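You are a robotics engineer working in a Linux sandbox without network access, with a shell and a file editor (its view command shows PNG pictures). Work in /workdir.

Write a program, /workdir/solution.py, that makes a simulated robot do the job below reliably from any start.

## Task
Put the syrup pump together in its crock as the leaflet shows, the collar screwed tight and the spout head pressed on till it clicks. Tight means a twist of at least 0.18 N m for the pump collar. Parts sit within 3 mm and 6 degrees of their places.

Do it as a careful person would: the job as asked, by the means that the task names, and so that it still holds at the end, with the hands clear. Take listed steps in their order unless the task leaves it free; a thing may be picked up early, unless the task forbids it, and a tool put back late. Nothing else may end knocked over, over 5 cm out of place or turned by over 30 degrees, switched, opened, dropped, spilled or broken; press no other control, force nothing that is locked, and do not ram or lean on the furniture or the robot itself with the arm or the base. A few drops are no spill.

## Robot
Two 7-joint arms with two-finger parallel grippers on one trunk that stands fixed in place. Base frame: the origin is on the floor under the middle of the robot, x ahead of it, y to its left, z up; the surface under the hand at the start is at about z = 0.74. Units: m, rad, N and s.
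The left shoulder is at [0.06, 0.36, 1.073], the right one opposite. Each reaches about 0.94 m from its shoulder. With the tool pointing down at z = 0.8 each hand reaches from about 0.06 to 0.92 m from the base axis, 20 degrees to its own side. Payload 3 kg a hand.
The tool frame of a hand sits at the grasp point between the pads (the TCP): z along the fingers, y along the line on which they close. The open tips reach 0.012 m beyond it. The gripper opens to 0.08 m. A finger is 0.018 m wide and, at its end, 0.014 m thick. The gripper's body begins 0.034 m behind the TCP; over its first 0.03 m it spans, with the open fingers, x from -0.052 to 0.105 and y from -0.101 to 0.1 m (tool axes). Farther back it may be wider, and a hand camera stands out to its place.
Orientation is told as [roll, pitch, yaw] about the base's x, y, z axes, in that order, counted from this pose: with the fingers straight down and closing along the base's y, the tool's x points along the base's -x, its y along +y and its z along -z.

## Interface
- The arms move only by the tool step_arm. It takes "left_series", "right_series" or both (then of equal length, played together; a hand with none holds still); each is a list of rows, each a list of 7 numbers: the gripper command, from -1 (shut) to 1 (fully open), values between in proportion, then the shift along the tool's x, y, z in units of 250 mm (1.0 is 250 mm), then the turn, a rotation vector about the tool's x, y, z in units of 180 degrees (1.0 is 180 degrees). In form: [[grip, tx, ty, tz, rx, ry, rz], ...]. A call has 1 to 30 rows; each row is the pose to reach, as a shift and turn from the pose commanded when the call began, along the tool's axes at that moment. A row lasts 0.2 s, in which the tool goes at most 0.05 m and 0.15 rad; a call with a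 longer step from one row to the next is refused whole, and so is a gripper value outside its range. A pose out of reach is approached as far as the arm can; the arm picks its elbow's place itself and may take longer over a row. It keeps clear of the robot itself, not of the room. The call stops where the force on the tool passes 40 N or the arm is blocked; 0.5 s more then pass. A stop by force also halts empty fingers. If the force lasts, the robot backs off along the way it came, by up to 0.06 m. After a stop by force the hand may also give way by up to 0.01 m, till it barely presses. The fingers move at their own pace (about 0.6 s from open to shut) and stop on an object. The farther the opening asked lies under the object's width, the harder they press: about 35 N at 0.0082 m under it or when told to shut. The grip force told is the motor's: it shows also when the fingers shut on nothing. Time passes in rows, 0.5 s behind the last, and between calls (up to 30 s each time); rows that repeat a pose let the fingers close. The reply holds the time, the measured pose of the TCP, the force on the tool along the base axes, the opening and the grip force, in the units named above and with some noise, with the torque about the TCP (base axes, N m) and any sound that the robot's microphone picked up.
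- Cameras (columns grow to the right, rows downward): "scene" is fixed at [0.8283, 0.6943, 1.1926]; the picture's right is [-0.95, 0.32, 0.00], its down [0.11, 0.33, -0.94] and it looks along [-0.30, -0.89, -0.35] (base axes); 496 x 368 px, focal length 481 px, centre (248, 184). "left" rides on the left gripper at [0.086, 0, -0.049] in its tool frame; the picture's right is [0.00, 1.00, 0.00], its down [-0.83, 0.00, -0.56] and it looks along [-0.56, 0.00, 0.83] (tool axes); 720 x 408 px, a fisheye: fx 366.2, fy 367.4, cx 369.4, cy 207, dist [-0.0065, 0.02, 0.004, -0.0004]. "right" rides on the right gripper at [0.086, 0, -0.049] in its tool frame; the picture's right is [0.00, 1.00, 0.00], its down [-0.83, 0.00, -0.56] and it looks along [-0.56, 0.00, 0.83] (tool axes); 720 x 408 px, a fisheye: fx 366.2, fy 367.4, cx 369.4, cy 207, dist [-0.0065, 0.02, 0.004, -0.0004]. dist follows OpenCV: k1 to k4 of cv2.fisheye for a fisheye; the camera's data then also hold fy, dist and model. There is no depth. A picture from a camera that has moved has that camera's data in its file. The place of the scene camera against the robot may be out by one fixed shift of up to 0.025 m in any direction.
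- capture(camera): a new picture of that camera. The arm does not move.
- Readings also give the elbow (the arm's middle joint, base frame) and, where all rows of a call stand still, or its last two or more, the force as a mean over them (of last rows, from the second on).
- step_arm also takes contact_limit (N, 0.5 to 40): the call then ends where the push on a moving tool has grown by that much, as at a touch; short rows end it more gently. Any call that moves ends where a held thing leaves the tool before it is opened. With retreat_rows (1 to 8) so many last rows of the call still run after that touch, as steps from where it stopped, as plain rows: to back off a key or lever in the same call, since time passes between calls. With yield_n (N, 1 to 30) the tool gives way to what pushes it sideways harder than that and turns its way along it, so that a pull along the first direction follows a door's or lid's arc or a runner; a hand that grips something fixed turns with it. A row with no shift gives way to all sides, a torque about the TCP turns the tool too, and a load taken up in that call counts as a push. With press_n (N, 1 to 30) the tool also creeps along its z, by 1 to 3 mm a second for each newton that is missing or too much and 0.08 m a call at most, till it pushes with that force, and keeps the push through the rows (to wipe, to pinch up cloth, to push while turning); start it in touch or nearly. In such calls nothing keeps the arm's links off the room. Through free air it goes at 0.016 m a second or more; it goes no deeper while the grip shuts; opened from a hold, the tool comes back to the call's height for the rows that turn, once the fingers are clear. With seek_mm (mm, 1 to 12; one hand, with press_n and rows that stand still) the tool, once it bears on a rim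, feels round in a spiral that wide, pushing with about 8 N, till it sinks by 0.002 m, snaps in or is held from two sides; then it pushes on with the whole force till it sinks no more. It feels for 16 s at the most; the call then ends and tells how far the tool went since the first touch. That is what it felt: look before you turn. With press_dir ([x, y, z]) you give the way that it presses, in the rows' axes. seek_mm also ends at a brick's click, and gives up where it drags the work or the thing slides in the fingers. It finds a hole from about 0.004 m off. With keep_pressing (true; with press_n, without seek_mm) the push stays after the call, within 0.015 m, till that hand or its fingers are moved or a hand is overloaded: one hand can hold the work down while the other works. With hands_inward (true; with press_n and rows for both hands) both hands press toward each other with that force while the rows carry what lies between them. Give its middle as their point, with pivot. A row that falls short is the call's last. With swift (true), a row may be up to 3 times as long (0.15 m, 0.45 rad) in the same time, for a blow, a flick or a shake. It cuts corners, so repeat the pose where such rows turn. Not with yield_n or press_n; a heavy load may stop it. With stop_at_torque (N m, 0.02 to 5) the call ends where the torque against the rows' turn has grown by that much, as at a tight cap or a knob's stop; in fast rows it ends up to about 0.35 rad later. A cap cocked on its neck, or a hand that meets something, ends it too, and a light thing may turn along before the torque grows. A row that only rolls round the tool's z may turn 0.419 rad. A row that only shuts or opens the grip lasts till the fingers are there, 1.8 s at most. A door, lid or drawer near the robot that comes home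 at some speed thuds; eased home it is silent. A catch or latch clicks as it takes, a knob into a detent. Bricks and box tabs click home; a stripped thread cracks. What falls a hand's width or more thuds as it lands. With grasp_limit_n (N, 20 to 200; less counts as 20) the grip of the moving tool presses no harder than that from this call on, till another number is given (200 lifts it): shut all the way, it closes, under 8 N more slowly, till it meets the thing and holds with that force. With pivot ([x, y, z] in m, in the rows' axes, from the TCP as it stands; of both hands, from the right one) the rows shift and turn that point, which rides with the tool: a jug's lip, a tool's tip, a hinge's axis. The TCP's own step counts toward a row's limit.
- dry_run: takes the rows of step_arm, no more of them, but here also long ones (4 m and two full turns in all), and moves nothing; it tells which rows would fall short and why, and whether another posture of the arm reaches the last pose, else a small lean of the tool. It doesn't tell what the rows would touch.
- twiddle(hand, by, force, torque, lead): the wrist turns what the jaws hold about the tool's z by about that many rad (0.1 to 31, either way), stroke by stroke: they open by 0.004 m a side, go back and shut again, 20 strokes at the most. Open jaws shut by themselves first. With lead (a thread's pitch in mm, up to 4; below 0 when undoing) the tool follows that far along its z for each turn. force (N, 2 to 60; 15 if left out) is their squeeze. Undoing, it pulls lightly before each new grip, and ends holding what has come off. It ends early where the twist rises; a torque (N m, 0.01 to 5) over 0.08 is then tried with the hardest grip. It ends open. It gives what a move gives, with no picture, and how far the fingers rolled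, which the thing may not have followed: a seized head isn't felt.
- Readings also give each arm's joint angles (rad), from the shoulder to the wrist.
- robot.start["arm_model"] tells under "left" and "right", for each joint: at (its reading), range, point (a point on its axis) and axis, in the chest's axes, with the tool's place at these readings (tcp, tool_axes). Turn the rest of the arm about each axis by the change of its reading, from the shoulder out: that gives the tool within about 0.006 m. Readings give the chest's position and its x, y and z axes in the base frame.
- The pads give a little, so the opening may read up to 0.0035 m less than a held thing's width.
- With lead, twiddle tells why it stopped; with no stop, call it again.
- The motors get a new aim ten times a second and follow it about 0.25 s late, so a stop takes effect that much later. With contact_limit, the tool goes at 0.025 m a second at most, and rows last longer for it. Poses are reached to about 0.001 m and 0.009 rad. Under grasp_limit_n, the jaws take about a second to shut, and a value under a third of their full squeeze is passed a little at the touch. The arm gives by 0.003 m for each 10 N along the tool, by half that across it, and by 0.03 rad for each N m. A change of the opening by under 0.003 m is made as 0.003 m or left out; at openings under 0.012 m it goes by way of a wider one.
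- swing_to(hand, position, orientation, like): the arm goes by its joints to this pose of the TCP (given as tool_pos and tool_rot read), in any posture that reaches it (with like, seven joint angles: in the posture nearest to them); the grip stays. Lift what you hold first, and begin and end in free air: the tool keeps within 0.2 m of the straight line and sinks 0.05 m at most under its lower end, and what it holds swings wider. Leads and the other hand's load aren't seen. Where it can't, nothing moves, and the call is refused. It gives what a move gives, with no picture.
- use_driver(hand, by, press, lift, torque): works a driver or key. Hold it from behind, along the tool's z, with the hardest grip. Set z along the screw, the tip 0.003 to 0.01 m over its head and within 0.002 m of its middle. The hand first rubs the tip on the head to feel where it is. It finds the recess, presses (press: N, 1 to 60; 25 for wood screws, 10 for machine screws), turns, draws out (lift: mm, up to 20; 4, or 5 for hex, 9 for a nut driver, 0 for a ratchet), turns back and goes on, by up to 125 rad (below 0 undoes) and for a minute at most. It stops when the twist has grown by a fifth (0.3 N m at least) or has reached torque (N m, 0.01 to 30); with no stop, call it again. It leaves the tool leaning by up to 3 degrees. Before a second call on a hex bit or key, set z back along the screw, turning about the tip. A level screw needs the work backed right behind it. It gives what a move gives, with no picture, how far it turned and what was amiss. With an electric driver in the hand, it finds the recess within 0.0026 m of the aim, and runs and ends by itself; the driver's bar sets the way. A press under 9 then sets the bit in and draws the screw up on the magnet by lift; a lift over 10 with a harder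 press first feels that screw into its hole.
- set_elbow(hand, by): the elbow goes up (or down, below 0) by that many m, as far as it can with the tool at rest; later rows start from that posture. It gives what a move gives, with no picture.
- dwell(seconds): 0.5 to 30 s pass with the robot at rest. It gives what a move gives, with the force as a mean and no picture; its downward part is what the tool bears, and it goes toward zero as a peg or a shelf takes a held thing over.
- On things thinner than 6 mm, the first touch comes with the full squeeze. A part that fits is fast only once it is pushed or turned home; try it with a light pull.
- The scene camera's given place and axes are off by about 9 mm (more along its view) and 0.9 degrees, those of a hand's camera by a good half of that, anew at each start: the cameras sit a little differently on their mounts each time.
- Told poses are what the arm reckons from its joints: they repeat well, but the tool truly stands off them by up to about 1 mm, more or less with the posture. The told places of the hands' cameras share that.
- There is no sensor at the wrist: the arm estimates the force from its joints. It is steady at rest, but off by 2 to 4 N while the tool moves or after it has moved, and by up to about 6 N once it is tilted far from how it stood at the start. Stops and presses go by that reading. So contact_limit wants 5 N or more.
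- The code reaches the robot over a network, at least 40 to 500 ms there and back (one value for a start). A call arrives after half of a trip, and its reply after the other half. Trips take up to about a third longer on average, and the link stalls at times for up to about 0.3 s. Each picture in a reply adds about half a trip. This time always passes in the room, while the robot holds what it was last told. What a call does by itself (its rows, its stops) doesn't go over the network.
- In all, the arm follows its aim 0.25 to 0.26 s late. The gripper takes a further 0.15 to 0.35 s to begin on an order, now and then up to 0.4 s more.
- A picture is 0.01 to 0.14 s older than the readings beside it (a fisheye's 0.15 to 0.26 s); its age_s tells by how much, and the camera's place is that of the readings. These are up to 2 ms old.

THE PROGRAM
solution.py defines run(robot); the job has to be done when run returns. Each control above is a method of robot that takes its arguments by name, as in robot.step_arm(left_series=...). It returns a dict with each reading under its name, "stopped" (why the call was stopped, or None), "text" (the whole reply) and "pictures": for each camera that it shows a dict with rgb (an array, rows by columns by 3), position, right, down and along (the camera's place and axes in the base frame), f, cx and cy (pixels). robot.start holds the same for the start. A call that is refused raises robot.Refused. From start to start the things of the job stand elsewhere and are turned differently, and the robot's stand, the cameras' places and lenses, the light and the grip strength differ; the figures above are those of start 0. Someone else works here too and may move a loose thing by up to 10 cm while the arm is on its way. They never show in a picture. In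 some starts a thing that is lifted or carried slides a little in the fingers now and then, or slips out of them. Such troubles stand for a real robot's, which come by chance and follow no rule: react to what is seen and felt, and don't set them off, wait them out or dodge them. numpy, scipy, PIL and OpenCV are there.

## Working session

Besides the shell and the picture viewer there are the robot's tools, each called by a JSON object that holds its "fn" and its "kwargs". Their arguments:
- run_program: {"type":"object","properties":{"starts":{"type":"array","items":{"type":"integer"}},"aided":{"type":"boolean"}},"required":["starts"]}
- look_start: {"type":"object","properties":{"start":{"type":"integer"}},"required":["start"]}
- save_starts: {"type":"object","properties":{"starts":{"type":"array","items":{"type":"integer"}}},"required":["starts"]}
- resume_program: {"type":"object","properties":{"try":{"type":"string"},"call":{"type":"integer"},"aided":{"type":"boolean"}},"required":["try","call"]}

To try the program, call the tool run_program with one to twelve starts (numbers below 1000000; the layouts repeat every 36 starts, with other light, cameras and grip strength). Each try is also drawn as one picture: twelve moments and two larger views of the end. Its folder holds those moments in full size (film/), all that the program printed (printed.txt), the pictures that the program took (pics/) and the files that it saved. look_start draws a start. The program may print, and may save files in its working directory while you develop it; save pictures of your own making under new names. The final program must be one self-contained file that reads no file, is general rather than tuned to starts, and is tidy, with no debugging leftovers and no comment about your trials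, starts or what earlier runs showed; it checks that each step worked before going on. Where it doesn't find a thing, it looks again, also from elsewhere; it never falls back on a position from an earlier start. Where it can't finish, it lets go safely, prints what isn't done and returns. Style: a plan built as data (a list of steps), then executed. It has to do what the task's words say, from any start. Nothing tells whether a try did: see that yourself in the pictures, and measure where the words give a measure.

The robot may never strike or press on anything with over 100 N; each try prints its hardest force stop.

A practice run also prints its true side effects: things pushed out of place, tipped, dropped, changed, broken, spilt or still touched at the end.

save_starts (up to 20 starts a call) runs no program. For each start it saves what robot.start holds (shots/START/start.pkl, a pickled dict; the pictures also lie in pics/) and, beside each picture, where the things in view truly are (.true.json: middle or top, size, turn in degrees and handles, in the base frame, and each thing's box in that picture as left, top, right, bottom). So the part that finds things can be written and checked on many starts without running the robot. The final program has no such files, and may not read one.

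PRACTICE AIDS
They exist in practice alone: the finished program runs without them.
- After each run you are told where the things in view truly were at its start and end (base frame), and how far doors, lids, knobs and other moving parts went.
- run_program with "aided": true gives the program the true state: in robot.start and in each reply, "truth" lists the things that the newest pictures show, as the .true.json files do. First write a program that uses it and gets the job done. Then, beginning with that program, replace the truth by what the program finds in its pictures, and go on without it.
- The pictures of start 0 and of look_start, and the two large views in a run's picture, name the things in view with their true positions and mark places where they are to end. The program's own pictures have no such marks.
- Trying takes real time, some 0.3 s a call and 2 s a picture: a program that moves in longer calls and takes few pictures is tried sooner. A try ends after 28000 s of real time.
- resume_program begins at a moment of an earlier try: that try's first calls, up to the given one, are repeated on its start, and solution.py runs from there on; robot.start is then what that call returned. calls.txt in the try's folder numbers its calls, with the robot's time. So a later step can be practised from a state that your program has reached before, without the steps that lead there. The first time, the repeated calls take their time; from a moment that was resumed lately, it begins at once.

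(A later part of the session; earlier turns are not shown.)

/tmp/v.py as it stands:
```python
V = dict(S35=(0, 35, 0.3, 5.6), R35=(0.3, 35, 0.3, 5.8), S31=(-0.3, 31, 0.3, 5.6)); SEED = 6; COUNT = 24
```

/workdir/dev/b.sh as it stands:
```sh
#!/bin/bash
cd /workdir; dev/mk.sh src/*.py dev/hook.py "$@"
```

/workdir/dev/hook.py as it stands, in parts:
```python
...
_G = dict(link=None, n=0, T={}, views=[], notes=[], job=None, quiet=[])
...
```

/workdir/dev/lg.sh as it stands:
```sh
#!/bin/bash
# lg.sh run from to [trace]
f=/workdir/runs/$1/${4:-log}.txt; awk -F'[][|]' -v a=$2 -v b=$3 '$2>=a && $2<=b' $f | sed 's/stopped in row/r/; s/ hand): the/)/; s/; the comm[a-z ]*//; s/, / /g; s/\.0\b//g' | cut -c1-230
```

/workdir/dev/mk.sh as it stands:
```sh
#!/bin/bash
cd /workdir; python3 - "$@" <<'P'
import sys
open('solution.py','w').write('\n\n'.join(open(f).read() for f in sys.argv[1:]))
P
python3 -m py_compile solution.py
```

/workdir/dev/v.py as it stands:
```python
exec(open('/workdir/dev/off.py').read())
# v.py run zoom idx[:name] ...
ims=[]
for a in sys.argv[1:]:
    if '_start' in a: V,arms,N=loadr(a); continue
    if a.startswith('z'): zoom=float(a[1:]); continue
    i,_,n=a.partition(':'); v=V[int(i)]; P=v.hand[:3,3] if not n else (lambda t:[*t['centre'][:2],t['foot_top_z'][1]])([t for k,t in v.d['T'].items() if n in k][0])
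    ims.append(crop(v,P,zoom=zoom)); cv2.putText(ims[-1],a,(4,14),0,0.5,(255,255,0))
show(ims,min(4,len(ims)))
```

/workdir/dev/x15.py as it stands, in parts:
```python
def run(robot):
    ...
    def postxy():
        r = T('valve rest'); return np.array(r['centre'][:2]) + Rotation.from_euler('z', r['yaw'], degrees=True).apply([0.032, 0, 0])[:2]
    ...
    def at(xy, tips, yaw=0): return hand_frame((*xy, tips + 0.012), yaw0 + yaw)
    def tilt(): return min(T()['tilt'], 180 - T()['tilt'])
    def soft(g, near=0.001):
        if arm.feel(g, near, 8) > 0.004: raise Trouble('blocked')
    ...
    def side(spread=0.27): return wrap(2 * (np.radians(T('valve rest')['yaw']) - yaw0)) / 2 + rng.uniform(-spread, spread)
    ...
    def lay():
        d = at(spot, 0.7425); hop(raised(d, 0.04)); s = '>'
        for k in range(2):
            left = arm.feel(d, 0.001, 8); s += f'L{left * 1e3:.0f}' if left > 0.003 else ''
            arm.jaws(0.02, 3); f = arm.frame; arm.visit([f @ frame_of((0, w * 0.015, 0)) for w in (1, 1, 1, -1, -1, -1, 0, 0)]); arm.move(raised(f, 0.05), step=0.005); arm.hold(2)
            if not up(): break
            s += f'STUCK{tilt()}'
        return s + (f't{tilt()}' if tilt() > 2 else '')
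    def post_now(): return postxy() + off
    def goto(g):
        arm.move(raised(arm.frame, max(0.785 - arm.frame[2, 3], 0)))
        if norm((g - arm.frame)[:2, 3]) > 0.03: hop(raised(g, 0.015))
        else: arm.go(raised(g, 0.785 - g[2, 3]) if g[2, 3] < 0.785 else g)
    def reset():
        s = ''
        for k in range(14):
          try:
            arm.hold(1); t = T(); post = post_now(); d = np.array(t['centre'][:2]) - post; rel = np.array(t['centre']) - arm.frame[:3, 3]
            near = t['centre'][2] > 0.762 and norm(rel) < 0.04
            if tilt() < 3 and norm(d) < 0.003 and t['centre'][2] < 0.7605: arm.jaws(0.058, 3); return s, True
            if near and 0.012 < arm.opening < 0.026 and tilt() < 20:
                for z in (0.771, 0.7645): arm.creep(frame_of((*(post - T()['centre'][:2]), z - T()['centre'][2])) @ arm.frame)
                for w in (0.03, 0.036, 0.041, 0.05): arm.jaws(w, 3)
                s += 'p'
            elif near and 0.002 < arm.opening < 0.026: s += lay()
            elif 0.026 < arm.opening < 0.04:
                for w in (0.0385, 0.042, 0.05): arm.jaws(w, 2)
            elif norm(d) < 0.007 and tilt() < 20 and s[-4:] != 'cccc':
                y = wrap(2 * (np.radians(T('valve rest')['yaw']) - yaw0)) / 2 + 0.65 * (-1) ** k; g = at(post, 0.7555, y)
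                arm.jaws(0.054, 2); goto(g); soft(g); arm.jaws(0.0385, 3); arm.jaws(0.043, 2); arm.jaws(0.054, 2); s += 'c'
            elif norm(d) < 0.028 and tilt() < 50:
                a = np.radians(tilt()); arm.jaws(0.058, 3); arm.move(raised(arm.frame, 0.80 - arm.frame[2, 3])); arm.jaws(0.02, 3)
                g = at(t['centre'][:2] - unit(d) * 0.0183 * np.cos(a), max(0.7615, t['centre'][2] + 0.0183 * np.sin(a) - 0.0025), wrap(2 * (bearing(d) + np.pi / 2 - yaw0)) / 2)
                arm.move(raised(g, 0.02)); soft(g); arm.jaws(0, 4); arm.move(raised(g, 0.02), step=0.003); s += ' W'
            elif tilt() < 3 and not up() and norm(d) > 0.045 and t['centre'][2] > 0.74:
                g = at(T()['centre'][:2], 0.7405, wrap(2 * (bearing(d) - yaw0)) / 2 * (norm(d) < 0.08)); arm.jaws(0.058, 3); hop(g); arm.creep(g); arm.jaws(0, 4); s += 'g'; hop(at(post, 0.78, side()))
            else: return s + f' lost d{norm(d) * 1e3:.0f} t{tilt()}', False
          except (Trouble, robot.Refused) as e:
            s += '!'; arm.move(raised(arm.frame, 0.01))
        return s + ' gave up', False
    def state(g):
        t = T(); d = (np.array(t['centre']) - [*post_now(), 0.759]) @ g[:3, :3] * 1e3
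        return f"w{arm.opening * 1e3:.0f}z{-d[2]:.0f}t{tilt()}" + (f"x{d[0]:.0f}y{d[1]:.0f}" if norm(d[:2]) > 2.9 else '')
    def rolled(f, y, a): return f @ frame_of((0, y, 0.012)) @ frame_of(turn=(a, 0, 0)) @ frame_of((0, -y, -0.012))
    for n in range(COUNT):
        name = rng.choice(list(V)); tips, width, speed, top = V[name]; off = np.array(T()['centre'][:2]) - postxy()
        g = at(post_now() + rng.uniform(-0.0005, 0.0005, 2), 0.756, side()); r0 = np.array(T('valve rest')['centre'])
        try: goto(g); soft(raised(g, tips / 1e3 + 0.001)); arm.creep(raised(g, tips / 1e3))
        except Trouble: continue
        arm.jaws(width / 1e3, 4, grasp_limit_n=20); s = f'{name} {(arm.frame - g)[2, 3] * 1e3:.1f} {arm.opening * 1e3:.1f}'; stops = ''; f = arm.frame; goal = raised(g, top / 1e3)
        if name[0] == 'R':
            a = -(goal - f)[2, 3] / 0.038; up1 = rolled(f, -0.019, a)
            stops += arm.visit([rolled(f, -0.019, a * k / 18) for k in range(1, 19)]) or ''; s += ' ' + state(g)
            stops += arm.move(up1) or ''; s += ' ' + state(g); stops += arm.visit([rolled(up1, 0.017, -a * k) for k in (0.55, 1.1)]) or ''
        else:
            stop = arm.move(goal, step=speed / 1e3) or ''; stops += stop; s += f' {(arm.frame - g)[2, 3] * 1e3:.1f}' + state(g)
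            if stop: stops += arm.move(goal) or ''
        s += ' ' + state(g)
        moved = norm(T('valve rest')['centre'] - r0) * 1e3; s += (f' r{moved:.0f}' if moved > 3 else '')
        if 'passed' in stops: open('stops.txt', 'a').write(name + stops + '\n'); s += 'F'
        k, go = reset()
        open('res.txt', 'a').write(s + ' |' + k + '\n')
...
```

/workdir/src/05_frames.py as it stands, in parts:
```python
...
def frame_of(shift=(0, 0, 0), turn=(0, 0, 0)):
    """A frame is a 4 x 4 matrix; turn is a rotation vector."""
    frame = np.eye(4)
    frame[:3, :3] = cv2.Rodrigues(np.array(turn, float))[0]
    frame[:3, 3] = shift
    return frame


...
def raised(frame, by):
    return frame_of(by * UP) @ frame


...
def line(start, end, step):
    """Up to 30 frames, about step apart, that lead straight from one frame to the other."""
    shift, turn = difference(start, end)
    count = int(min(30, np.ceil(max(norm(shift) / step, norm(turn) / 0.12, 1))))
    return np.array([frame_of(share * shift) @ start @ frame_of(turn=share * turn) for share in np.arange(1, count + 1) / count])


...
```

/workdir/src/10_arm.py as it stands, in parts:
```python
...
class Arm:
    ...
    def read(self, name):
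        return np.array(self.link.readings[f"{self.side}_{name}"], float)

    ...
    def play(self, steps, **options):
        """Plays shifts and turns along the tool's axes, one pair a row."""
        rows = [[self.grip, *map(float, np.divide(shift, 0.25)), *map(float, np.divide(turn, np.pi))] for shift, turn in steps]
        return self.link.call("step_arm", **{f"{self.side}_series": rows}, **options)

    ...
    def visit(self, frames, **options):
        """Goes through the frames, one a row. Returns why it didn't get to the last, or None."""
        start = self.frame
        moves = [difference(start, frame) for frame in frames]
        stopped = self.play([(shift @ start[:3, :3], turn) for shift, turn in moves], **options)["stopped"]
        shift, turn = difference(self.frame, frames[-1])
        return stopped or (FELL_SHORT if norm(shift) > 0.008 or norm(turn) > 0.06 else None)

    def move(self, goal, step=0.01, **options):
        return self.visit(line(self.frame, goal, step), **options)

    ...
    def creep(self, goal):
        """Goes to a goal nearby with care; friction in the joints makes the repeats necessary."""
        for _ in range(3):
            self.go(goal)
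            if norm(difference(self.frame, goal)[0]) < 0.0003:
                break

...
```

```bash
cd /workdir; f() { dev/lg.sh $1 $2 $3 trace | sed -E 's/step_arm //; s/ l \[([^]]*)\] \[[^]]*\] \[[^]]*\]/ \1/; s/Mz [-0-9.]*//; s/^\[([0-9]*)\|[0-9.]*\]/\1/; s/  +/ /g' | cut -c1-130; }; f 068_start25 196 223; echo;  f 068_start25 18 50 | grep -v -E "^[0-9]+ 1 "
```

```text
196 1 0.4395 0.1731 0.7682 0.0579 0 T [0.439 0.173 0.759] 0 -138
197 1 0.4389 0.1724 0.7682 0.0579 0.1 T [0.439 0.173 0.759] 0 -138
198 1 0.4395 0.1729 0.7682 0.0579 0 T [0.439 0.173 0.759] 0 -138
199 4 grasp_limit_n=20 0.4396 0.1729 0.7682 0.039 20.4 T [0.439 0.173 0.759] 0 -138
200 18 0.4374 0.1735 0.7708 0.039 20.5 T [0.439 0.174 0.762] 8 -138
201 1 0.4374 0.1734 0.7709 0.039 20.5 T [0.439 0.173 0.762] 8 -138
202 2 0.4392 0.1722 0.7746 0.0334 0.7 r 2 (left) held thing left the tool; T [0.439 0.172 0.763] 4 -141
203 1 0.4392 0.1722 0.7746 0.0333 0.3 T [0.436 0.172 0.761] 9 -142
204 2 0.4391 0.1722 0.7745 0.0382 0 T [0.436 0.172 0.76] 12 -140
205 2 0.4391 0.1722 0.7745 0.0422 0 T [0.436 0.172 0.76] 12 -140
206 2 0.4391 0.1722 0.7745 0.0502 0.1 T [0.436 0.172 0.76] 12 -140
207 1 0.4391 0.1722 0.7745 0.0502 0 T [0.436 0.172 0.76] 12 -140
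208 2 0.4392 0.1722 0.7745 0.0542 0.1 T [0.436 0.172 0.76] 12 -140
209 2 0.4394 0.1725 0.7851 0.0542 0.2 T [0.436 0.172 0.76] 12 -140
210 8 0.4388 0.1724 0.7849 0.0542 0 T [0.436 0.172 0.76] 12 -140
211 9 contact_limit=8 0.4389 0.1727 0.7679 0.0542 0.1 T [0.436 0.172 0.76] 12 -140
212 3 0.439 0.1727 0.768 0.0401 6.5 T [0.437 0.171 0.76] 12 -139
213 2 0.4389 0.1727 0.768 0.0431 0.1 T [0.437 0.171 0.76] 12 -139
214 2 0.439 0.1727 0.768 0.0541 0 T [0.437 0.171 0.76] 12 -139
215 1 0.439 0.1727 0.768 0.0541 0 T [0.437 0.171 0.76] 12 -139
216 2 0.439 0.1727 0.768 0.0541 0.2 T [0.437 0.171 0.76] 12 -139
217 2 0.4387 0.1734 0.7846 0.0541 0.1 T [0.437 0.171 0.76] 12 -139
218 11 0.4402 0.1721 0.7849 0.0541 0 T [0.437 0.171 0.76] 12 -139
219 9 contact_limit=8 0.4392 0.1714 0.7676 0.0541 0 T [0.437 0.171 0.76] 12 -139
220 3 0.4392 0.1715 0.7683 0.0381 0.3 T [0.336 0.485 0.708] 76 -86
221 2 0.4392 0.1714 0.7683 0.043 0 thud thud thud T [0.394 0.91 0.038] 72 -141
222 2 0.4391 0.1716 0.7675 0.054 0 T [0.889 0.609 0.02] 90 -38
223 1 0.4391 0.1715 0.7676 0.054 0 T [1.069 0.466 0.02] 90 -38

18 13 contact_limit=8 0.4261 0.1758 0.787 0.058 0.1 T [0.426 0.176 0.759] 0 -102
20 6 0.4259 0.1754 0.785 0.058 0.1 T [0.426 0.176 0.759] 0 -102
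21 9 contact_limit=8 0.4258 0.1755 0.7687 0.058 0.1 T [0.426 0.176 0.759] 0 -102
25 4 grasp_limit_n=20 0.4255 0.1752 0.7679 0.0395 20.7 T [0.426 0.176 0.759] 0 -102
26 20 0.4266 0.1752 0.773 0.0334 10 r 15 (left) force on the tool passed T [0.427 0.175 0.762] 9 -107
29 2 0.4262 0.1757 0.7736 0.039 0 T [0.422 0.176 0.759] 24 -108
30 2 0.4262 0.1757 0.7736 0.042 0.1 T [0.422 0.176 0.759] 24 -108
31 2 0.4262 0.1757 0.7736 0.05 0.1 T [0.422 0.176 0.759] 24 -108
33 3 0.4262 0.1757 0.7736 0.058 0 T [0.422 0.176 0.759] 24 -108
34 3 0.4266 0.1759 0.8002 0.058 0 T [0.422 0.176 0.759] 24 -108
35 3 0.4261 0.1761 0.8002 0.02 0 T [0.422 0.176 0.759] 24 -108
36 2 0.4384 0.1747 0.796 0.02 0 T [0.422 0.176 0.759] 24 -108
37 11 contact_limit=8 0.4391 0.1746 0.7757 0.02 0 T [0.422 0.176 0.759] 24 -108
38 4 0.4392 0.1746 0.7758 0.0055 21.3 T [0.423 0.176 0.761] 17 -106
39 7 0.4384 0.1755 0.7958 0.0055 21 T [0.422 0.176 0.781] 17 -107
41 4 0.4387 0.1755 0.8081 0.0055 21.1 T [0.422 0.176 0.793] 17 -107
42 13 0.4379 0.1757 0.9299 0.0055 21.8 T [0.421 0.177 0.915] 17 -107
43 9 0.4264 0.3359 0.93 0.0055 21.5 T [0.413 0.326 0.915] 17 -69
44 12 0.4265 0.3353 0.8144 0.0055 20.7 T [0.413 0.326 0.8] 17 -69
45 10 contact_limit=8 0.4268 0.3359 0.7936 0.0055 21.1 T [0.413 0.326 0.779] 16 -69
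46 20 contact_limit=8 0.426 0.3354 0.7553 0.0047 18.3 T [0.412 0.326 0.746] 4 -70
47 3 0.426 0.3354 0.7553 0.0197 0 T [0.412 0.326 0.743] 0 -70
48 8 0.4259 0.3359 0.755 0.0197 0.1 T [0.407 0.323 0.743] 0 -72
49 11 0.4264 0.3352 0.8056 0.0197 0.2 T [0.407 0.323 0.743] 0 -72
50 2 0.4265 0.3352 0.8055 0.0197 0.1 T [0.407 0.323 0.743] 0 -72
```

```bash
cd /workdir; python3 - <<'E'
import re
s=open('dev/x15.py').read()
a=s.index("            elif norm(d) < 0.007 and tilt() < 20 and s[-4:]"); b=s.index("            elif norm(d) < 0.028 and tilt() < 50:")
s=s[:a]+s[b:]
s=s.replace("for k in range(14):","for k in range(40):")
s=s.replace("near = t['centre'][2] > 0.762 and norm(rel) < 0.04","near = t['centre'][2] > 0.762 and norm(rel) < 0.05")
s=s.replace("elif near and 0.002 < arm.opening < 0.026: s += lay()","elif near and (0.002 < arm.opening < 0.026 or t['centre'][2] > 0.775): s += ('' if tilt() < 40 else f't{tilt()}') + lay()")
s=s.replace("for z in (0.771, 0.7645): arm.creep(","for z in (0.771, 0.767, 0.7645): arm.creep(")
a=s.index("        if name[0] == 'R':"); b=s.index("        s += ' ' + state(g)\n        moved")
s=s[:a]+'''        rows = [*line(f, raised(g, 0.0028), 0.0003), goal] if name[0] == 'F' else line(f, goal, speed / 1e3)
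        stop = arm.visit(rows) or ''; stops += stop; s += f' {(arm.frame - g)[2, 3] * 1e3:.1f}' + state(g)
        if stop: stops += arm.move(goal) or ''
'''+s[b:]
s=s.replace("    for n in range(COUNT):\n","    for n in range(COUNT):\n        if _G['n'] > MOST: break\n")
open('dev/x16.py','w').write(s)
E
echo "V = dict(S35=(0, 35, 0.3, 5.6), F35=(0, 35, 0.3, 5.6), G35=(0, 35, 1.0, 5.6), F33=(0, 33, 0.3, 5.6)); SEED = 7; COUNT = 40; MOST = 800" > /tmp/v.py; dev/b.sh dev/x16.py /tmp/v.py
```

```text
(no output)
```

{"fn": "run_program", "kwargs": {"starts": [25,30,12,21], "aided": true}}

```text
start 25: the program ran to its end; ended at 243 s after 148 calls; force stops 2, the hardest at 40 N; side effects: none; picture: runs/069_start25/film.png
truly, at the start (base frame, m): neck seal middle [0.426, 0.176, 0.759], turned -102.0 degrees; pump barrel middle [0.723, 0.215, 0.796], turned 56.0 degrees; valve ball middle [0.55, -0.06, 0.748], turned 60.0 degrees; pump spring middle [0.473, 0.031, 0.765], turned 114.0 degrees; pump plunger middle [0.584, -0.137, 0.779], turned 25.0 degrees; portion ring middle [0.447, -0.028, 0.747], turned 71.0 degrees; pump collar middle [0.688, -0.08, 0.752], turned 31.0 degrees; spout head middle [0.445, -0.115, 0.755], turned 65.0 degrees; drying block middle [0.62, 0.255, 0.765], turned -90.0 degrees; syrup crock middle [0.6, 0.05, 0.809], turned -90.0 degrees; valve rest middle [0.433, 0.207, 0.75], turned -102.0 degrees; hopper seal middle [0.558, 0.566, 0.747], turned -90.0 degrees; teal muesli card middle [0.462, 0.565, 0.771], turned -90.0 degrees; orange granola card middle [0.418, 0.565, 0.771], turned -90.0 degrees
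truly, at the end (base frame, m): neck seal middle [0.456, 0.207, 0.756], turned 36.0 degrees; pump barrel middle [0.723, 0.215, 0.796], turned 56.0 degrees; valve ball middle [0.55, -0.06, 0.748], turned 60.0 degrees; pump spring middle [0.473, 0.031, 0.765], turned 114.0 degrees; pump plunger middle [0.584, -0.137, 0.779], turned 25.0 degrees; portion ring middle [0.447, -0.028, 0.747], turned 71.0 degrees; pump collar middle [0.688, -0.08, 0.752], turned 31.0 degrees; spout head middle [0.445, -0.115, 0.755], turned 65.0 degrees; valve rest middle [0.436, 0.209, 0.75], turned -106.0 degrees; drying block middle [0.62, 0.255, 0.765], turned -90.0 degrees; syrup crock middle [0.6, 0.05, 0.809], turned -90.0 degrees; orange granola card middle [0.418, 0.565, 0.771], turned -90.0 degrees; card holder middle [0.44, 0.565, 0.751], turned -90.0 degrees; teal muesli card middle [0.462, 0.565, 0.771], turned -90.0 degrees; hopper seal middle [0.558, 0.566, 0.747], turned -90.0 degrees
4  lost d42 t21

start 30: the program ran to its end; ended at 236 s after 131 calls; force stops 0; side effects: none; picture: runs/069_start30/film.png
truly, at the start (base frame, m): neck seal middle [0.71, 0.212, 0.759], turned -112.0 degrees; pump barrel middle [0.904, 0.172, 0.796], turned 108.0 degrees; valve ball middle [0.575, 0.216, 0.748], turned -39.0 degrees; pump spring middle [0.525, 0.09, 0.765], turned 117.0 degrees; pump plunger middle [0.824, 0.364, 0.779], turned -17.0 degrees; portion ring middle [0.627, 0.165, 0.747], turned 151.0 degrees; pump collar middle [0.524, -0.137, 0.752], turned -167.0 degrees; spout head middle [0.535, -0.015, 0.755], turned -163.0 degrees; syrup crock middle [0.672, 0.035, 0.809], turned -135.0 degrees; valve rest middle [0.722, 0.242, 0.75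], turned -112.0 degrees; syrup pump leaflet middle [0.865, -0.174, 0.873], turned -121.0 degrees
truly, at the end (base frame, m): neck seal middle [0.721, 0.164, 0.746], turned -112.0 degrees; pump barrel middle [0.904, 0.172, 0.796], turned 108.0 degrees; valve ball middle [0.575, 0.216, 0.748], turned -39.0 degrees; pump spring middle [0.525, 0.09, 0.765], turned 117.0 degrees; pump plunger middle [0.824, 0.364, 0.779], turned -17.0 degrees; portion ring middle [0.627, 0.165, 0.747], turned 151.0 degrees; pump collar middle [0.524, -0.137, 0.752], turned -167.0 degrees; spout head middle [0.535, -0.015, 0.755], turned -163.0 degrees; valve rest middle [0.725, 0.241, 0.75], turned -117.0 degrees; drying block middle [0.835, 0.149, 0.765], turned -121.0 degrees; syrup crock middle [0.672, 0.035, 0.809], turned -135.0 degrees; hopper seal middle [1.007, 0.43, 0.747], turned -135.0 degrees; syrup pump leaflet middle [0.865, -0.174, 0.873], turned -121.0 degrees; hopper lid middle [1.12, 0.376, 0.754], turned -135.0 degrees
4  lost d50 t9

start 12: the program ran to its end; ended at 1358 s after 838 calls; force stops 0; side effects: none; picture: runs/069_start12/film.png
truly, at the start (base frame, m): neck seal middle [0.728, 0.192, 0.759], turned -137.0 degrees; pump barrel middle [0.873, 0.232, 0.796], turned -58.0 degrees; valve ball middle [0.504, 0.158, 0.748], turned 0.0 degrees; pump spring middle [0.599, 0.229, 0.765], turned 91.0 degrees; pump plunger middle [0.593, 0.095, 0.779], turned 145.0 degrees; portion ring middle [0.539, 0.108, 0.747], turned 120.0 degrees; pump collar middle [0.528, -0.1, 0.752], turned 102.0 degrees; spout head middle [0.578, -0.154, 0.755], turned 135.0 degrees; syrup pump leaflet middle [0.741, -0.224, 0.873], turned -140.0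 degrees; syrup crock middle [0.636, 0.0, 0.809], turned -135.0 degrees; valve rest middle [0.752, 0.214, 0.75], turned -137.0 degrees
truly, at the end (base frame, m): neck seal middle [0.735, 0.199, 0.759], turned 175.0 degrees; pump barrel middle [0.873, 0.232, 0.796], turned -58.0 degrees; valve ball middle [0.504, 0.158, 0.748], turned 0.0 degrees; pump spring middle [0.599, 0.229, 0.765], turned 91.0 degrees; pump plunger middle [0.593, 0.095, 0.779], turned 145.0 degrees; portion ring middle [0.539, 0.108, 0.747], turned 120.0 degrees; pump collar middle [0.528, -0.1, 0.752], turned 102.0 degrees; spout head middle [0.578, -0.154, 0.755], turned 135.0 degrees; valve rest middle [0.764, 0.213, 0.75], turned -151.0 degrees; drying block middle [0.795, 0.131, 0.765], turned -135.0 degrees; syrup crock middle [0.636, 0.0, 0.809], turned -135.0 degrees; hopper seal middle [0.972, 0.395, 0.747], turned -135.0 degrees; card holder middle [0.887, 0.477, 0.751], turned -135.0 degrees; hopper lid middle [1.085, 0.341, 0.754], turned -135.0 degrees; wheel housing middle [1.037, 0.46, 0.77], turned -135.0 degrees; syrup pump leaflet middle [0.741, -0.224, 0.873], turned -140.0 degrees
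23  W>gp

start 21: the program ran to its end; ended at 93 s after 60 calls; force stops 1, the hardest at 1123 N; side effects: none; picture: runs/069_start21/film.png
truly, at the start (base frame, m): neck seal middle [0.308, 0.182, 0.759], turned -114.0 degrees; pump barrel middle [0.373, 0.385, 0.796], turned 112.0 degrees; valve ball middle [0.302, 0.037, 0.748], turned 74.0 degrees; pump spring middle [0.346, 0.038, 0.765], turned -100.0 degrees; pump plunger middle [0.6, 0.021, 0.779], turned 159.0 degrees; portion ring middle [0.607, -0.064, 0.747], turned 100.0 degrees; pump collar middle [0.544, -0.167, 0.752], turned -106.0 degrees; spout head middle [0.434, -0.166, 0.755], turned -99.0 degrees; drying block middle [0.52, 0.255, 0.765], turned -90.0 degrees; syrup crock middle [0.5, 0.05, 0.809], turned -90.0 degrees; syrup pump leaflet middle [0.793, 0.047, 0.873], turned -90.0 degrees; valve rest middle [0.321, 0.212, 0.75], turned -114.0 degrees; hopper seal middle [0.458, 0.566, 0.747], turned -90.0 degrees; teal muesli card middle [0.362, 0.565, 0.771], turned -90.0 degrees; hopper lid middle [0.576, 0.608, 0.754], turned -90.0 degrees
truly, at the end (base frame, m): neck seal middle [0.302, 0.186, 0.751], turned -109.0 degrees; pump barrel middle [0.373, 0.385, 0.796], turned 112.0 degrees; valve ball middle [0.302, 0.037, 0.748], turned 74.0 degrees; pump spring middle [0.346, 0.038, 0.765], turned -100.0 degrees; pump plunger middle [0.6, 0.021, 0.779], turned 159.0 degrees; portion ring middle [0.607, -0.064, 0.747], turned 100.0 degrees; pump collar middle [0.544, -0.167, 0.752], turned -106.0 degrees; spout head middle [0.434, -0.166, 0.755], turned -99.0 degrees; valve rest middle [0.341, 0.197, 0.75], turned -111.0 degrees; drying block middle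 [0.52, 0.255, 0.765], turned -90.0 degrees; syrup crock middle [0.5, 0.05, 0.809], turned -90.0 degrees; orange granola card middle [0.318, 0.565, 0.771], turned -90.0 degrees; card holder middle [0.34, 0.565, 0.751], turned -90.0 degrees; teal muesli card middle [0.362, 0.565, 0.771], turned -90.0 degrees; hopper seal middle [0.458, 0.566, 0.747], turned -90.0 degrees
3  lost d35 t26
```

```bash
cd /workdir; cat runs/069_*/res.txt | sort -s -k1,1; cat runs/069_*/stops.txt 2>/dev/null | cut -c1-120
```

```text
F33 0.9 39.0 5.3w32z5t1 w32z4t0 |
F33 -0.2 39.0 5.9w32z3t9 w32z-0t22x1y5 r4 | W>gp W>gp
F33 -0.3 39.0 5.8w32z5t1 w32z5t2 |
F33 -0.2 38.7 5.2w33z9t16 w32z6t5 |
F33 0.2 39.5 6.2w32z4t3 w32z4t3 |
F33 -0.3 39.5 5.7w32z4t3 w38z2t5 |
F33 0.9 39.8 4.9w38z3t8x2y4 w38z3t8x2y4 r3 | W>gp
F33 0.1 39.5 5.3w32z3t17x8y-1 w38z3t17x8y-1 | W>gp W
F33 0.3 39.5 5.0w24z5t1 w33z0t24x-1y6 | W>gp
F33 0.2 39.5 4.7w32z5t1 w32z5t1 |
F33 0.0 39.6 4.9w30z-11t15x-44y25 w33z-13t9x-43y25 | lost d50 t9
F35 0.0 39.8 5.8w34z4t3 w34z4t2 |
F35 0.0 39.8 5.8w34z4t1 w34z4t1 |
F35 -0.9 39.5 3.0w36z4t11 w32z4t10 r5 | W>gp
F35 0.1 39.8 5.8w34z4t5 w34z3t9x1y3 | W>gp
F35 -0.3 39.5 5.3w35z3t8 w35z1t11x2y4 | W>gp
F35 -0.2 39.5 5.3w34z12t10 w34z7t9 |
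F35 0.2 39.2 6.0w34z8t11 w35z4t1 |
F35 -0.2 40.0 6.0w34z2t18x-2y-4 w34z-1t29x-3y-6 r5 | W>STUCK2L4g!p
F35 0.2 39.7 5.4w34z-3t22x30y28 w34z-3t21x31y28 r3 | lost d42 t21
G35 0.1 39.5 5.1w35z5t2 w35z4t3 |
G35 0.2 39.5 5.7w35z4t2 w35z3t9x-0y-5 | W>gp
G35 -0.2 39.5 4.6w35z4t0 w34z4t1 |
G35 -0.2 39.7 4.3w34z4t4 w35z3t6 | W
G35 0.1 38.8 4.8w33z6t1 w33z4t6 | W
S35 -0.7 39.8 4.0w34z4t0 w34z4t0 |
S35 -0.1 39.0 2.4w34z4t5 w35z2t6 |
S35 0.1 39.5 3.0w35z4t4 w35z3t5 | W>gp
S35 -0.3 39.8 3.6w34z4t1 w34z4t1 |
S35 -0.3 39.0 4.7w35z3t1 w35z4t0 |
S35 -0.8 39.1 2.6w33z2t0 w34z-8t30x1y-32 r26F | lost d35 t26
S35 0.3 39.4 3.6w34z3t9 w37z3t9 | W>gp
S35 -0.4 38.8 5.1w26z5t0 w35z3t3 |
S35stopped in row 11 (left hand): the held thing left the tool; the commanded pose is now the measured onestopped in row
```

```bash
cd /workdir; dev/lg.sh 069_start21 46 60 trace | cut -c1-210; cat runs/069_start21/stops.txt; grep stop runs/069_start25/log.txt runs/069_start21/log.txt 2>/dev/null | head; f() { dev/lg.sh $1 $2 $3 trace | sed -E 's/step_arm //; s/ l \[([^]]*)\] \[[^]]*\] / \1/; s/Mz [-0-9.]*//; s/^\[([0-9]*)\|[0-9.]*\]/\1/; s/  +/ /g' | cut -c1-150; }; grep -n -B3 -A1 "passed" runs/069_start25/trace.txt | cut -c1-220
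```

```text
[46|74.8] step_arm 3  l [0.3082 0.1824 0.7738] [-0.002 -0.002 -2.197] [0 1.7 -1.3] 0.0578 0.1 Mz -0.06   T [0.308 0.182 0.759] 0 -111
[47|75.8] step_arm 2  l [0.3083 0.1825 0.7845] [-0.002 -0.002 -2.197] [0.9 1.6 -1.8] 0.0578 0 Mz 0.08   T [0.308 0.182 0.759] 0 -111
[48|76.6] step_arm 1  l [0.3085 0.182 0.785] [0.003 0 -2.133] [1.1 2 -0.9] 0.0578 0.1 Mz 0.04   T [0.308 0.182 0.759] 0 -111
[49|79] step_arm 9 contact_limit=8 l [0.3078 0.1812 0.7693] [0.003 0 -2.143] [0.2 1.3 -0.8] 0.0578 0.1 Mz 0.17   T [0.308 0.182 0.759] 0 -111
[50|79.8] step_arm 1  l [0.307 0.1816 0.7682] [0.003 0 -2.143] [0.5 1 -0.4] 0.0578 0.2 Mz 0.17   T [0.308 0.182 0.759] 0 -111
[51|80.5] step_arm 1  l [0.3086 0.1823 0.7683] [-0.009 0.005 -2.134] [-0.4 0.7 -0.5] 0.0578 0.1 Mz 0.1   T [0.308 0.182 0.759] 0 -111
[52|81.3] step_arm 1  l [0.3076 0.181 0.7672] [0.002 0 -2.143] [0.1 1.5 -0.6] 0.0578 0 Mz 0.04   T [0.308 0.182 0.759] 0 -111
[53|83.5] step_arm 4 grasp_limit_n=20 l [0.3076 0.1811 0.7672] [0.003 0 -2.143] [0.1 1.7 -0.8] 0.0391 18.2 Mz 0.04   T [0.308 0.182 0.759] 0 -111
[54|86.1] step_arm 22  l [0.3081 0.1811 0.7706] [0.005 0 -2.136] [0 1.7 -1.5] 0.0331 25.8 Mz 0.04 r 11 (left) held thing left the tool;  T [0.309 0.182 0.761] 0 -109
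[55|86.9] step_arm 1  l [0.3079 0.1804 0.7729] [0.009 -0.004 -2.136] [-0.4 2.1 2.4] 0.0342 0.1 Mz 0.05 r 1 (left) force on the tool passed i  T [0.304 0.185 0.751] 30 -111
[56|87.7] step_arm 1  l [0.3079 0.1804 0.7729] [0.009 -0.004 -2.136] [-1 1.5 4.1] 0.0346 0 Mz 0.02   T [0.302 0.186 0.751] 27 -110
[57|90] step_arm 2  l [0.3079 0.1805 0.7731] [0.009 -0.004 -2.136] [0.3 1.9 -1.5] 0.0388 0 Mz 0.04   T [0.302 0.186 0.751] 26 -109
[58|91] step_arm 2  l [0.3079 0.1805 0.7731] [0.009 -0.004 -2.136] [0.4 2 -1.6] 0.0414 0.1 Mz 0.04   T [0.302 0.186 0.751] 26 -109
[59|92.2] step_arm 2  l [0.3079 0.1805 0.7731] [0.009 -0.004 -2.136] [0.5 2.2 -1.6] 0.0498 0.1 Mz 0.04   T [0.302 0.186 0.751] 26 -109
[60|93] step_arm 1  l [0.3079 0.1805 0.7731] [0.009 -0.004 -2.136] [0.4 1.9 -1.6] 0.0498 0 Mz 0.04   T [0.302 0.186 0.751] 26 -109
S35stopped in row 11 (left hand): the held thing left the tool; the commanded pose is now the measured onestopped in row 1 (left hand): the force on the tool passed its limit at 1123 N (the readings are from after the stop); the commanded pose is now the measured one
60-[64|122.0] step_arm 26 contact_limit=8 l [0.4269, 0.3362, 0.7585] [-0.005, 0.002, -0.966] [-0.7, 0.5, -0.5] 0.0196 0.0 Mz 0.09 stopped in row 26 (left hand): the force on the tool changed  T [0.434, 0.319, 0.743] 0 -1
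61-[65|123.3] step_arm 3 contact_limit=8 l [0.4267, 0.3359, 0.7585] [-0.003, 0.002, -0.965] [-0.6, 0.2, -0.5] 0.0196 0.1 Mz -0.01 stopped in row 3 (left hand): the force on the tool changed   T [0.434, 0.319, 0.743] 0 -1
62-[66|124.5] step_arm 3  l [0.4267, 0.3359, 0.7585] [-0.003, 0.0, -0.965] [-0.8, 0.0, -0.2] 0.0196 0.1 Mz 0.0   T [0.434, 0.319, 0.743] 0 -110.0
63:[67|126.7] step_arm 8  l [0.4168, 0.329, 0.7585] [-0.001, 0.0, -0.965] [0.9, 0.3, -0.8] 0.0196 0.1 Mz -0.05 stopped in row 8 (left hand): the force on the tool passed i  T [0.434, 0.319, 0.743] 0 -110.0
64-[68|129.5] step_arm 11  l [0.4261, 0.3357, 0.8079] [-0.001, 0.0, -0.963] [-0.3, 0.9, -0.8] 0.0196 0.0 Mz -0.06   T [0.434, 0.319, 0.743] 0 -110.0
--
86-[90|168.3] step_arm 1  l [0.4293, 0.1758, 0.7759] [0.0, 0.0, -1.796] [-0.2, 0.6, 0.0] 0.0179 19.7 Mz -0.04   T [0.429, 0.176, 0.767] 0 -155.0
87-[91|169.1] step_arm 1  l [0.4296, 0.177, 0.7757] [0.0, 0.0, -1.796] [-0.4, 0.7, 0.1] 0.0179 19.6 Mz -0.11   T [0.43, 0.177, 0.767] 0 -155.0
88-[92|169.9] step_arm 1  l [0.4287, 0.1774, 0.7739] [0.0, 0.0, -1.796] [0.2, 1.0, 0.1] 0.0179 20.3 Mz -0.03   T [0.429, 0.177, 0.764] 0 -155.0
89:[93|170.9] step_arm 1  l [0.429, 0.1774, 0.7735] [0.0, 0.0, -1.796] [0.5, 0.8, -0.4] 0.0179 19.9 Mz -0.07 stopped in row 1 (left hand): the force on the tool passed i  T [0.429, 0.177, 0.764] 0 -155.0
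90-[94|171.9] step_arm 2  l [0.4286, 0.1776, 0.7829] [0.0, 0.0, -1.796] [1.1, 0.4, -1.5] 0.0179 19.6 Mz -0.2   T [0.429, 0.178, 0.774] 0 -155.0
```

```bash
cd /workdir; python3 - <<'E'
s=open('dev/x16.py').read()
s=s.replace("for z in (0.771, 0.767, 0.7645): arm.creep(","for z in (0.771, 0.7665): arm.creep(")
s=s.replace("arm.visit([f @ frame_of((0, w * 0.015, 0)) for w in (1, 1, 1, -1, -1, -1, 0, 0)])","[arm.move(f @ frame_of((0, w * 0.015, 0)), step=0.004, contact_limit=8) for w in (1, -1, 0)]")
a=s.index("    for n in range(COUNT):")
s=s[:a]+'''    for n in range(COUNT):
        if _G['n'] > MOST: break
        name = rng.choice(list(V)); tips, pre, inward, top, rows, push = V[name]; off = np.array(T()['centre'][:2]) - postxy()
        g = at(post_now() + rng.uniform(-0.0005, 0.0005, 2), 0.756, side()); r0 = np.array(T('valve rest')['centre']); way = rng.choice([-1, 1])
        def pt(y, z): return raised(g @ frame_of((0, way * y / 1e3, 0)), z / 1e3)
        try: goto(g); soft(pt(4, tips + 1)); arm.creep(pt(4, tips))
        except Trouble: continue
        s = f'{name} {way:+d} {(arm.frame - g)[2, 3] * 1e3:.1f}'; y = 8.6 + pre
        stops = arm.visit([*line(arm.frame, pt(y, tips), 0.002), *[pt(y + inward * k / rows, tips + (top - tips) * k / rows) for k in range(1, rows + 1)], *[pt(y + inward + push * k / 3, top) for k in (1, 2, 3)]]) or ''
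        s += ' ' + state(g)[3:]; arm.move(pt(y, top + 2), step=0.003); arm.move(pt(y - 4, 30), step=0.005); s += ' ' + state(g)[3:]
        moved = norm(T('valve rest')['centre'] - r0) * 1e3; s += f' r{moved:.0f}' + (' F' if stops else '')
        if stops: open('stops.txt', 'a').write(name + stops + '\\n')
        k, go = reset()
        open('res.txt', 'a').write(s + ' |' + k + '\\n')
        if not go: break
    print(n + 1, k)
'''
open('dev/x17.py','w').write(s)
E
echo "V = dict(A=(-1.5, 2.5, 4, 6.5, 2, 6), B=(-1.5, 2.5, 4, 6.5, 5, 6), C=(-3, 2.5, 7, 6.5, 3, 4), D=(0, 2.5, 6, 6.5, 2, 5)); SEED = 8; COUNT = 40; MOST = 450" > /tmp/v.py; dev/b.sh dev/x17.py /tmp/v.py
```

```text
(no output)
```

{"fn": "run_program", "kwargs": {"starts": [12,30], "aided": true}}

```text
start 12: the program ran to its end; ended at 1054 s after 614 calls; force stops 1, the hardest at 40 N; side effects: none; picture: runs/070_start12/film.png
truly, at the start (base frame, m): neck seal middle [0.728, 0.192, 0.759], turned -137.0 degrees; pump barrel middle [0.873, 0.232, 0.796], turned -58.0 degrees; valve ball middle [0.504, 0.158, 0.748], turned 0.0 degrees; pump spring middle [0.599, 0.229, 0.765], turned 91.0 degrees; pump plunger middle [0.593, 0.095, 0.779], turned 145.0 degrees; portion ring middle [0.539, 0.108, 0.747], turned 120.0 degrees; pump collar middle [0.528, -0.1, 0.752], turned 102.0 degrees; spout head middle [0.578, -0.154, 0.755], turned 135.0 degrees; syrup pump leaflet middle [0.741, -0.224, 0.873], turned -140.0 degrees; syrup crock middle [0.636, 0.0, 0.809], turned -135.0 degrees; valve rest middle [0.752, 0.214, 0.75], turned -137.0 degrees
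truly, at the end (base frame, m): neck seal middle [0.731, 0.188, 0.759], turned -61.0 degrees; pump barrel middle [0.873, 0.232, 0.796], turned -58.0 degrees; valve ball middle [0.504, 0.158, 0.748], turned 0.0 degrees; pump spring middle [0.599, 0.229, 0.765], turned 91.0 degrees; pump plunger middle [0.593, 0.095, 0.779], turned 145.0 degrees; portion ring middle [0.539, 0.108, 0.747], turned 120.0 degrees; pump collar middle [0.528, -0.1, 0.752], turned 102.0 degrees; spout head middle [0.578, -0.154, 0.755], turned 135.0 degrees; valve rest middle [0.753, 0.21, 0.75], turned -136.0 degrees; drying block middle [0.797, 0.129, 0.765], turned -134.0 degrees; syrup crock middle [0.636, 0.0, 0.809], turned -135.0 degrees; hopper seal middle [0.972, 0.395, 0.747], turned -135.0 degrees; card holder middle [0.887, 0.477, 0.751], turned -135.0 degrees; hopper lid middle [1.085, 0.341, 0.754], turned -135.0 degrees; syrup pump leaflet middle [0.741, -0.224, 0.873], turned -140.0 degrees; wheel housing middle [1.037, 0.46, 0.77], turned -135.0 degrees
13  W>gp W>gp W>gp W>gp W>gp

start 30: the program ran to its end; ended at 663 s after 432 calls; force stops 0; side effects: none; picture: runs/070_start30/film.png
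truly, at the start (base frame, m): neck seal middle [0.71, 0.212, 0.759], turned -112.0 degrees; pump barrel middle [0.904, 0.172, 0.796], turned 108.0 degrees; valve ball middle [0.575, 0.216, 0.748], turned -39.0 degrees; pump spring middle [0.525, 0.09, 0.765], turned 117.0 degrees; pump plunger middle [0.824, 0.364, 0.779], turned -17.0 degrees; portion ring middle [0.627, 0.165, 0.747], turned 151.0 degrees; pump collar middle [0.524, -0.137, 0.752], turned -167.0 degrees; spout head middle [0.535, -0.015, 0.755], turned -163.0 degrees; syrup crock middle [0.672, 0.035, 0.809], turned -135.0 degrees; valve rest middle [0.722, 0.242, 0.75], turned -112.0 degrees; syrup pump leaflet middle [0.865, -0.174, 0.873], turned -121.0 degrees
truly, at the end (base frame, m): neck seal middle [0.684, 0.22, 0.759], turned -98.0 degrees; pump barrel middle [0.904, 0.172, 0.796], turned 108.0 degrees; valve ball middle [0.575, 0.216, 0.748], turned -39.0 degrees; pump spring middle [0.525, 0.09, 0.765], turned 117.0 degrees; pump plunger middle [0.824, 0.364, 0.779], turned -17.0 degrees; portion ring middle [0.627, 0.165, 0.747], turned 151.0 degrees; pump collar middle [0.524, -0.137, 0.752], turned -167.0 degrees; spout head middle [0.535, -0.015, 0.755], turned -163.0 degrees; valve rest middle [0.707, 0.243, 0.75], turned -133.0 degrees; drying block middle [0.835, 0.149, 0.765], turned -121.0 degrees; syrup crock middle [0.672, 0.035, 0.809], turned -135.0 degrees; hopper seal middle [1.007, 0.43, 0.747], turned -135.0 degrees; syrup pump leaflet middle [0.865, -0.174, 0.873], turned -121.0 degrees
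40
```

```bash
cd /workdir; cat runs/070_*/res.txt | sort -s -k1,1; cat runs/070_*/stops.txt 2>/dev/null | cut -c1-120
```

```text
A -1 -0.9 z0t0 z0t0 r7 |
A +1 -2.0 z2t7 z2t7 r7 | W>gp
A -1 -0.7 z0t0x-1y-3 z0t0x-1y-3 r3 | W
A -1 -1.1 z2t7 z2t7 r7 | W>gp
A -1 -2.0 z2t8x0y-4 z2t8x0y-4 r6 | W>gp W>gp W>gp W>gp W>gp
A +1 -1.1 z0t0 z0t0 r6 |
A -1 -2.2 z-0t0 z-0t0 r6 |
A +1 -0.8 z-0t0 z-0t0 r8 |
A -1 -1.7 z-0t0 z-0t0 r8 |
A -1 -1.7 z-0t0 z-0t0 r4 |
A -1 -1.8 z-0t0 z-0t0 r7 |
B +1 -1.7 z0t0 z0t0 r2 |
B +1 -1.8 z-0t0 z-0t0 r3 |
B -1 -1.2 z0t0x-1y-3 z0t0x-1y-3 r2 | W W W
B -1 -1.2 z0t0 z0t0 r2 |
B +1 -1.7 z0t0 z0t0 r4 |
B +1 -1.0 z0t0 z0t0 r4 |
B -1 -1.5 z0t0 z0t0 r3 |
B -1 -1.1 z-0t0 z-0t0 r5 |
B -1 -2.0 z0t0 z0t0 r3 |
B -1 -1.8 z-0t0 z-0t0 r4 |
B -1 -0.8 z-0t0 z-0t0 r7 |
B -1 -1.6 z-0t0 z-0t0 r4 |
B +1 -1.1 z0t0 z0t0 r4 |
B -1 -2.1 z0t0 z0t0 r2 |
B +1 -1.5 z-0t0 z-0t0 r4 |
B +1 -1.2 z0t0 z0t0 r7 |
B -1 -1.6 z0t0 z0t0 r2 |
C -1 -3.8 z1t13x1y-5 z1t13x1y-5 r5 | W>gp W>gp
C +1 -3.6 z-0t0 z-0t0 r6 |
C +1 -3.2 z0t0 z0t0 r3 |
C -1 -2.3 z0t0x1y-3 z0t0x1y-3 r6 | W W>gp W
C -1 -2.9 z-0t0 z-0t0 r7 |
D +1 -0.2 z-0t0 z-0t0 r6 |
D +1 0.1 z-0t0 z-0t0 r3 |
D -1 0.3 z-0t0 z-0t0 r8 |
D -1 0.0 z-0t0 z-0t0 r6 |
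D +1 0.1 z-0t0 z-0t0 r6 |
D +1 0.1 z0t0 z0t0 r8 |
D -1 -0.7 z0t1 z0t0 r8 |
D -1 0.0 z-0t0 z-0t0 r6 |
```

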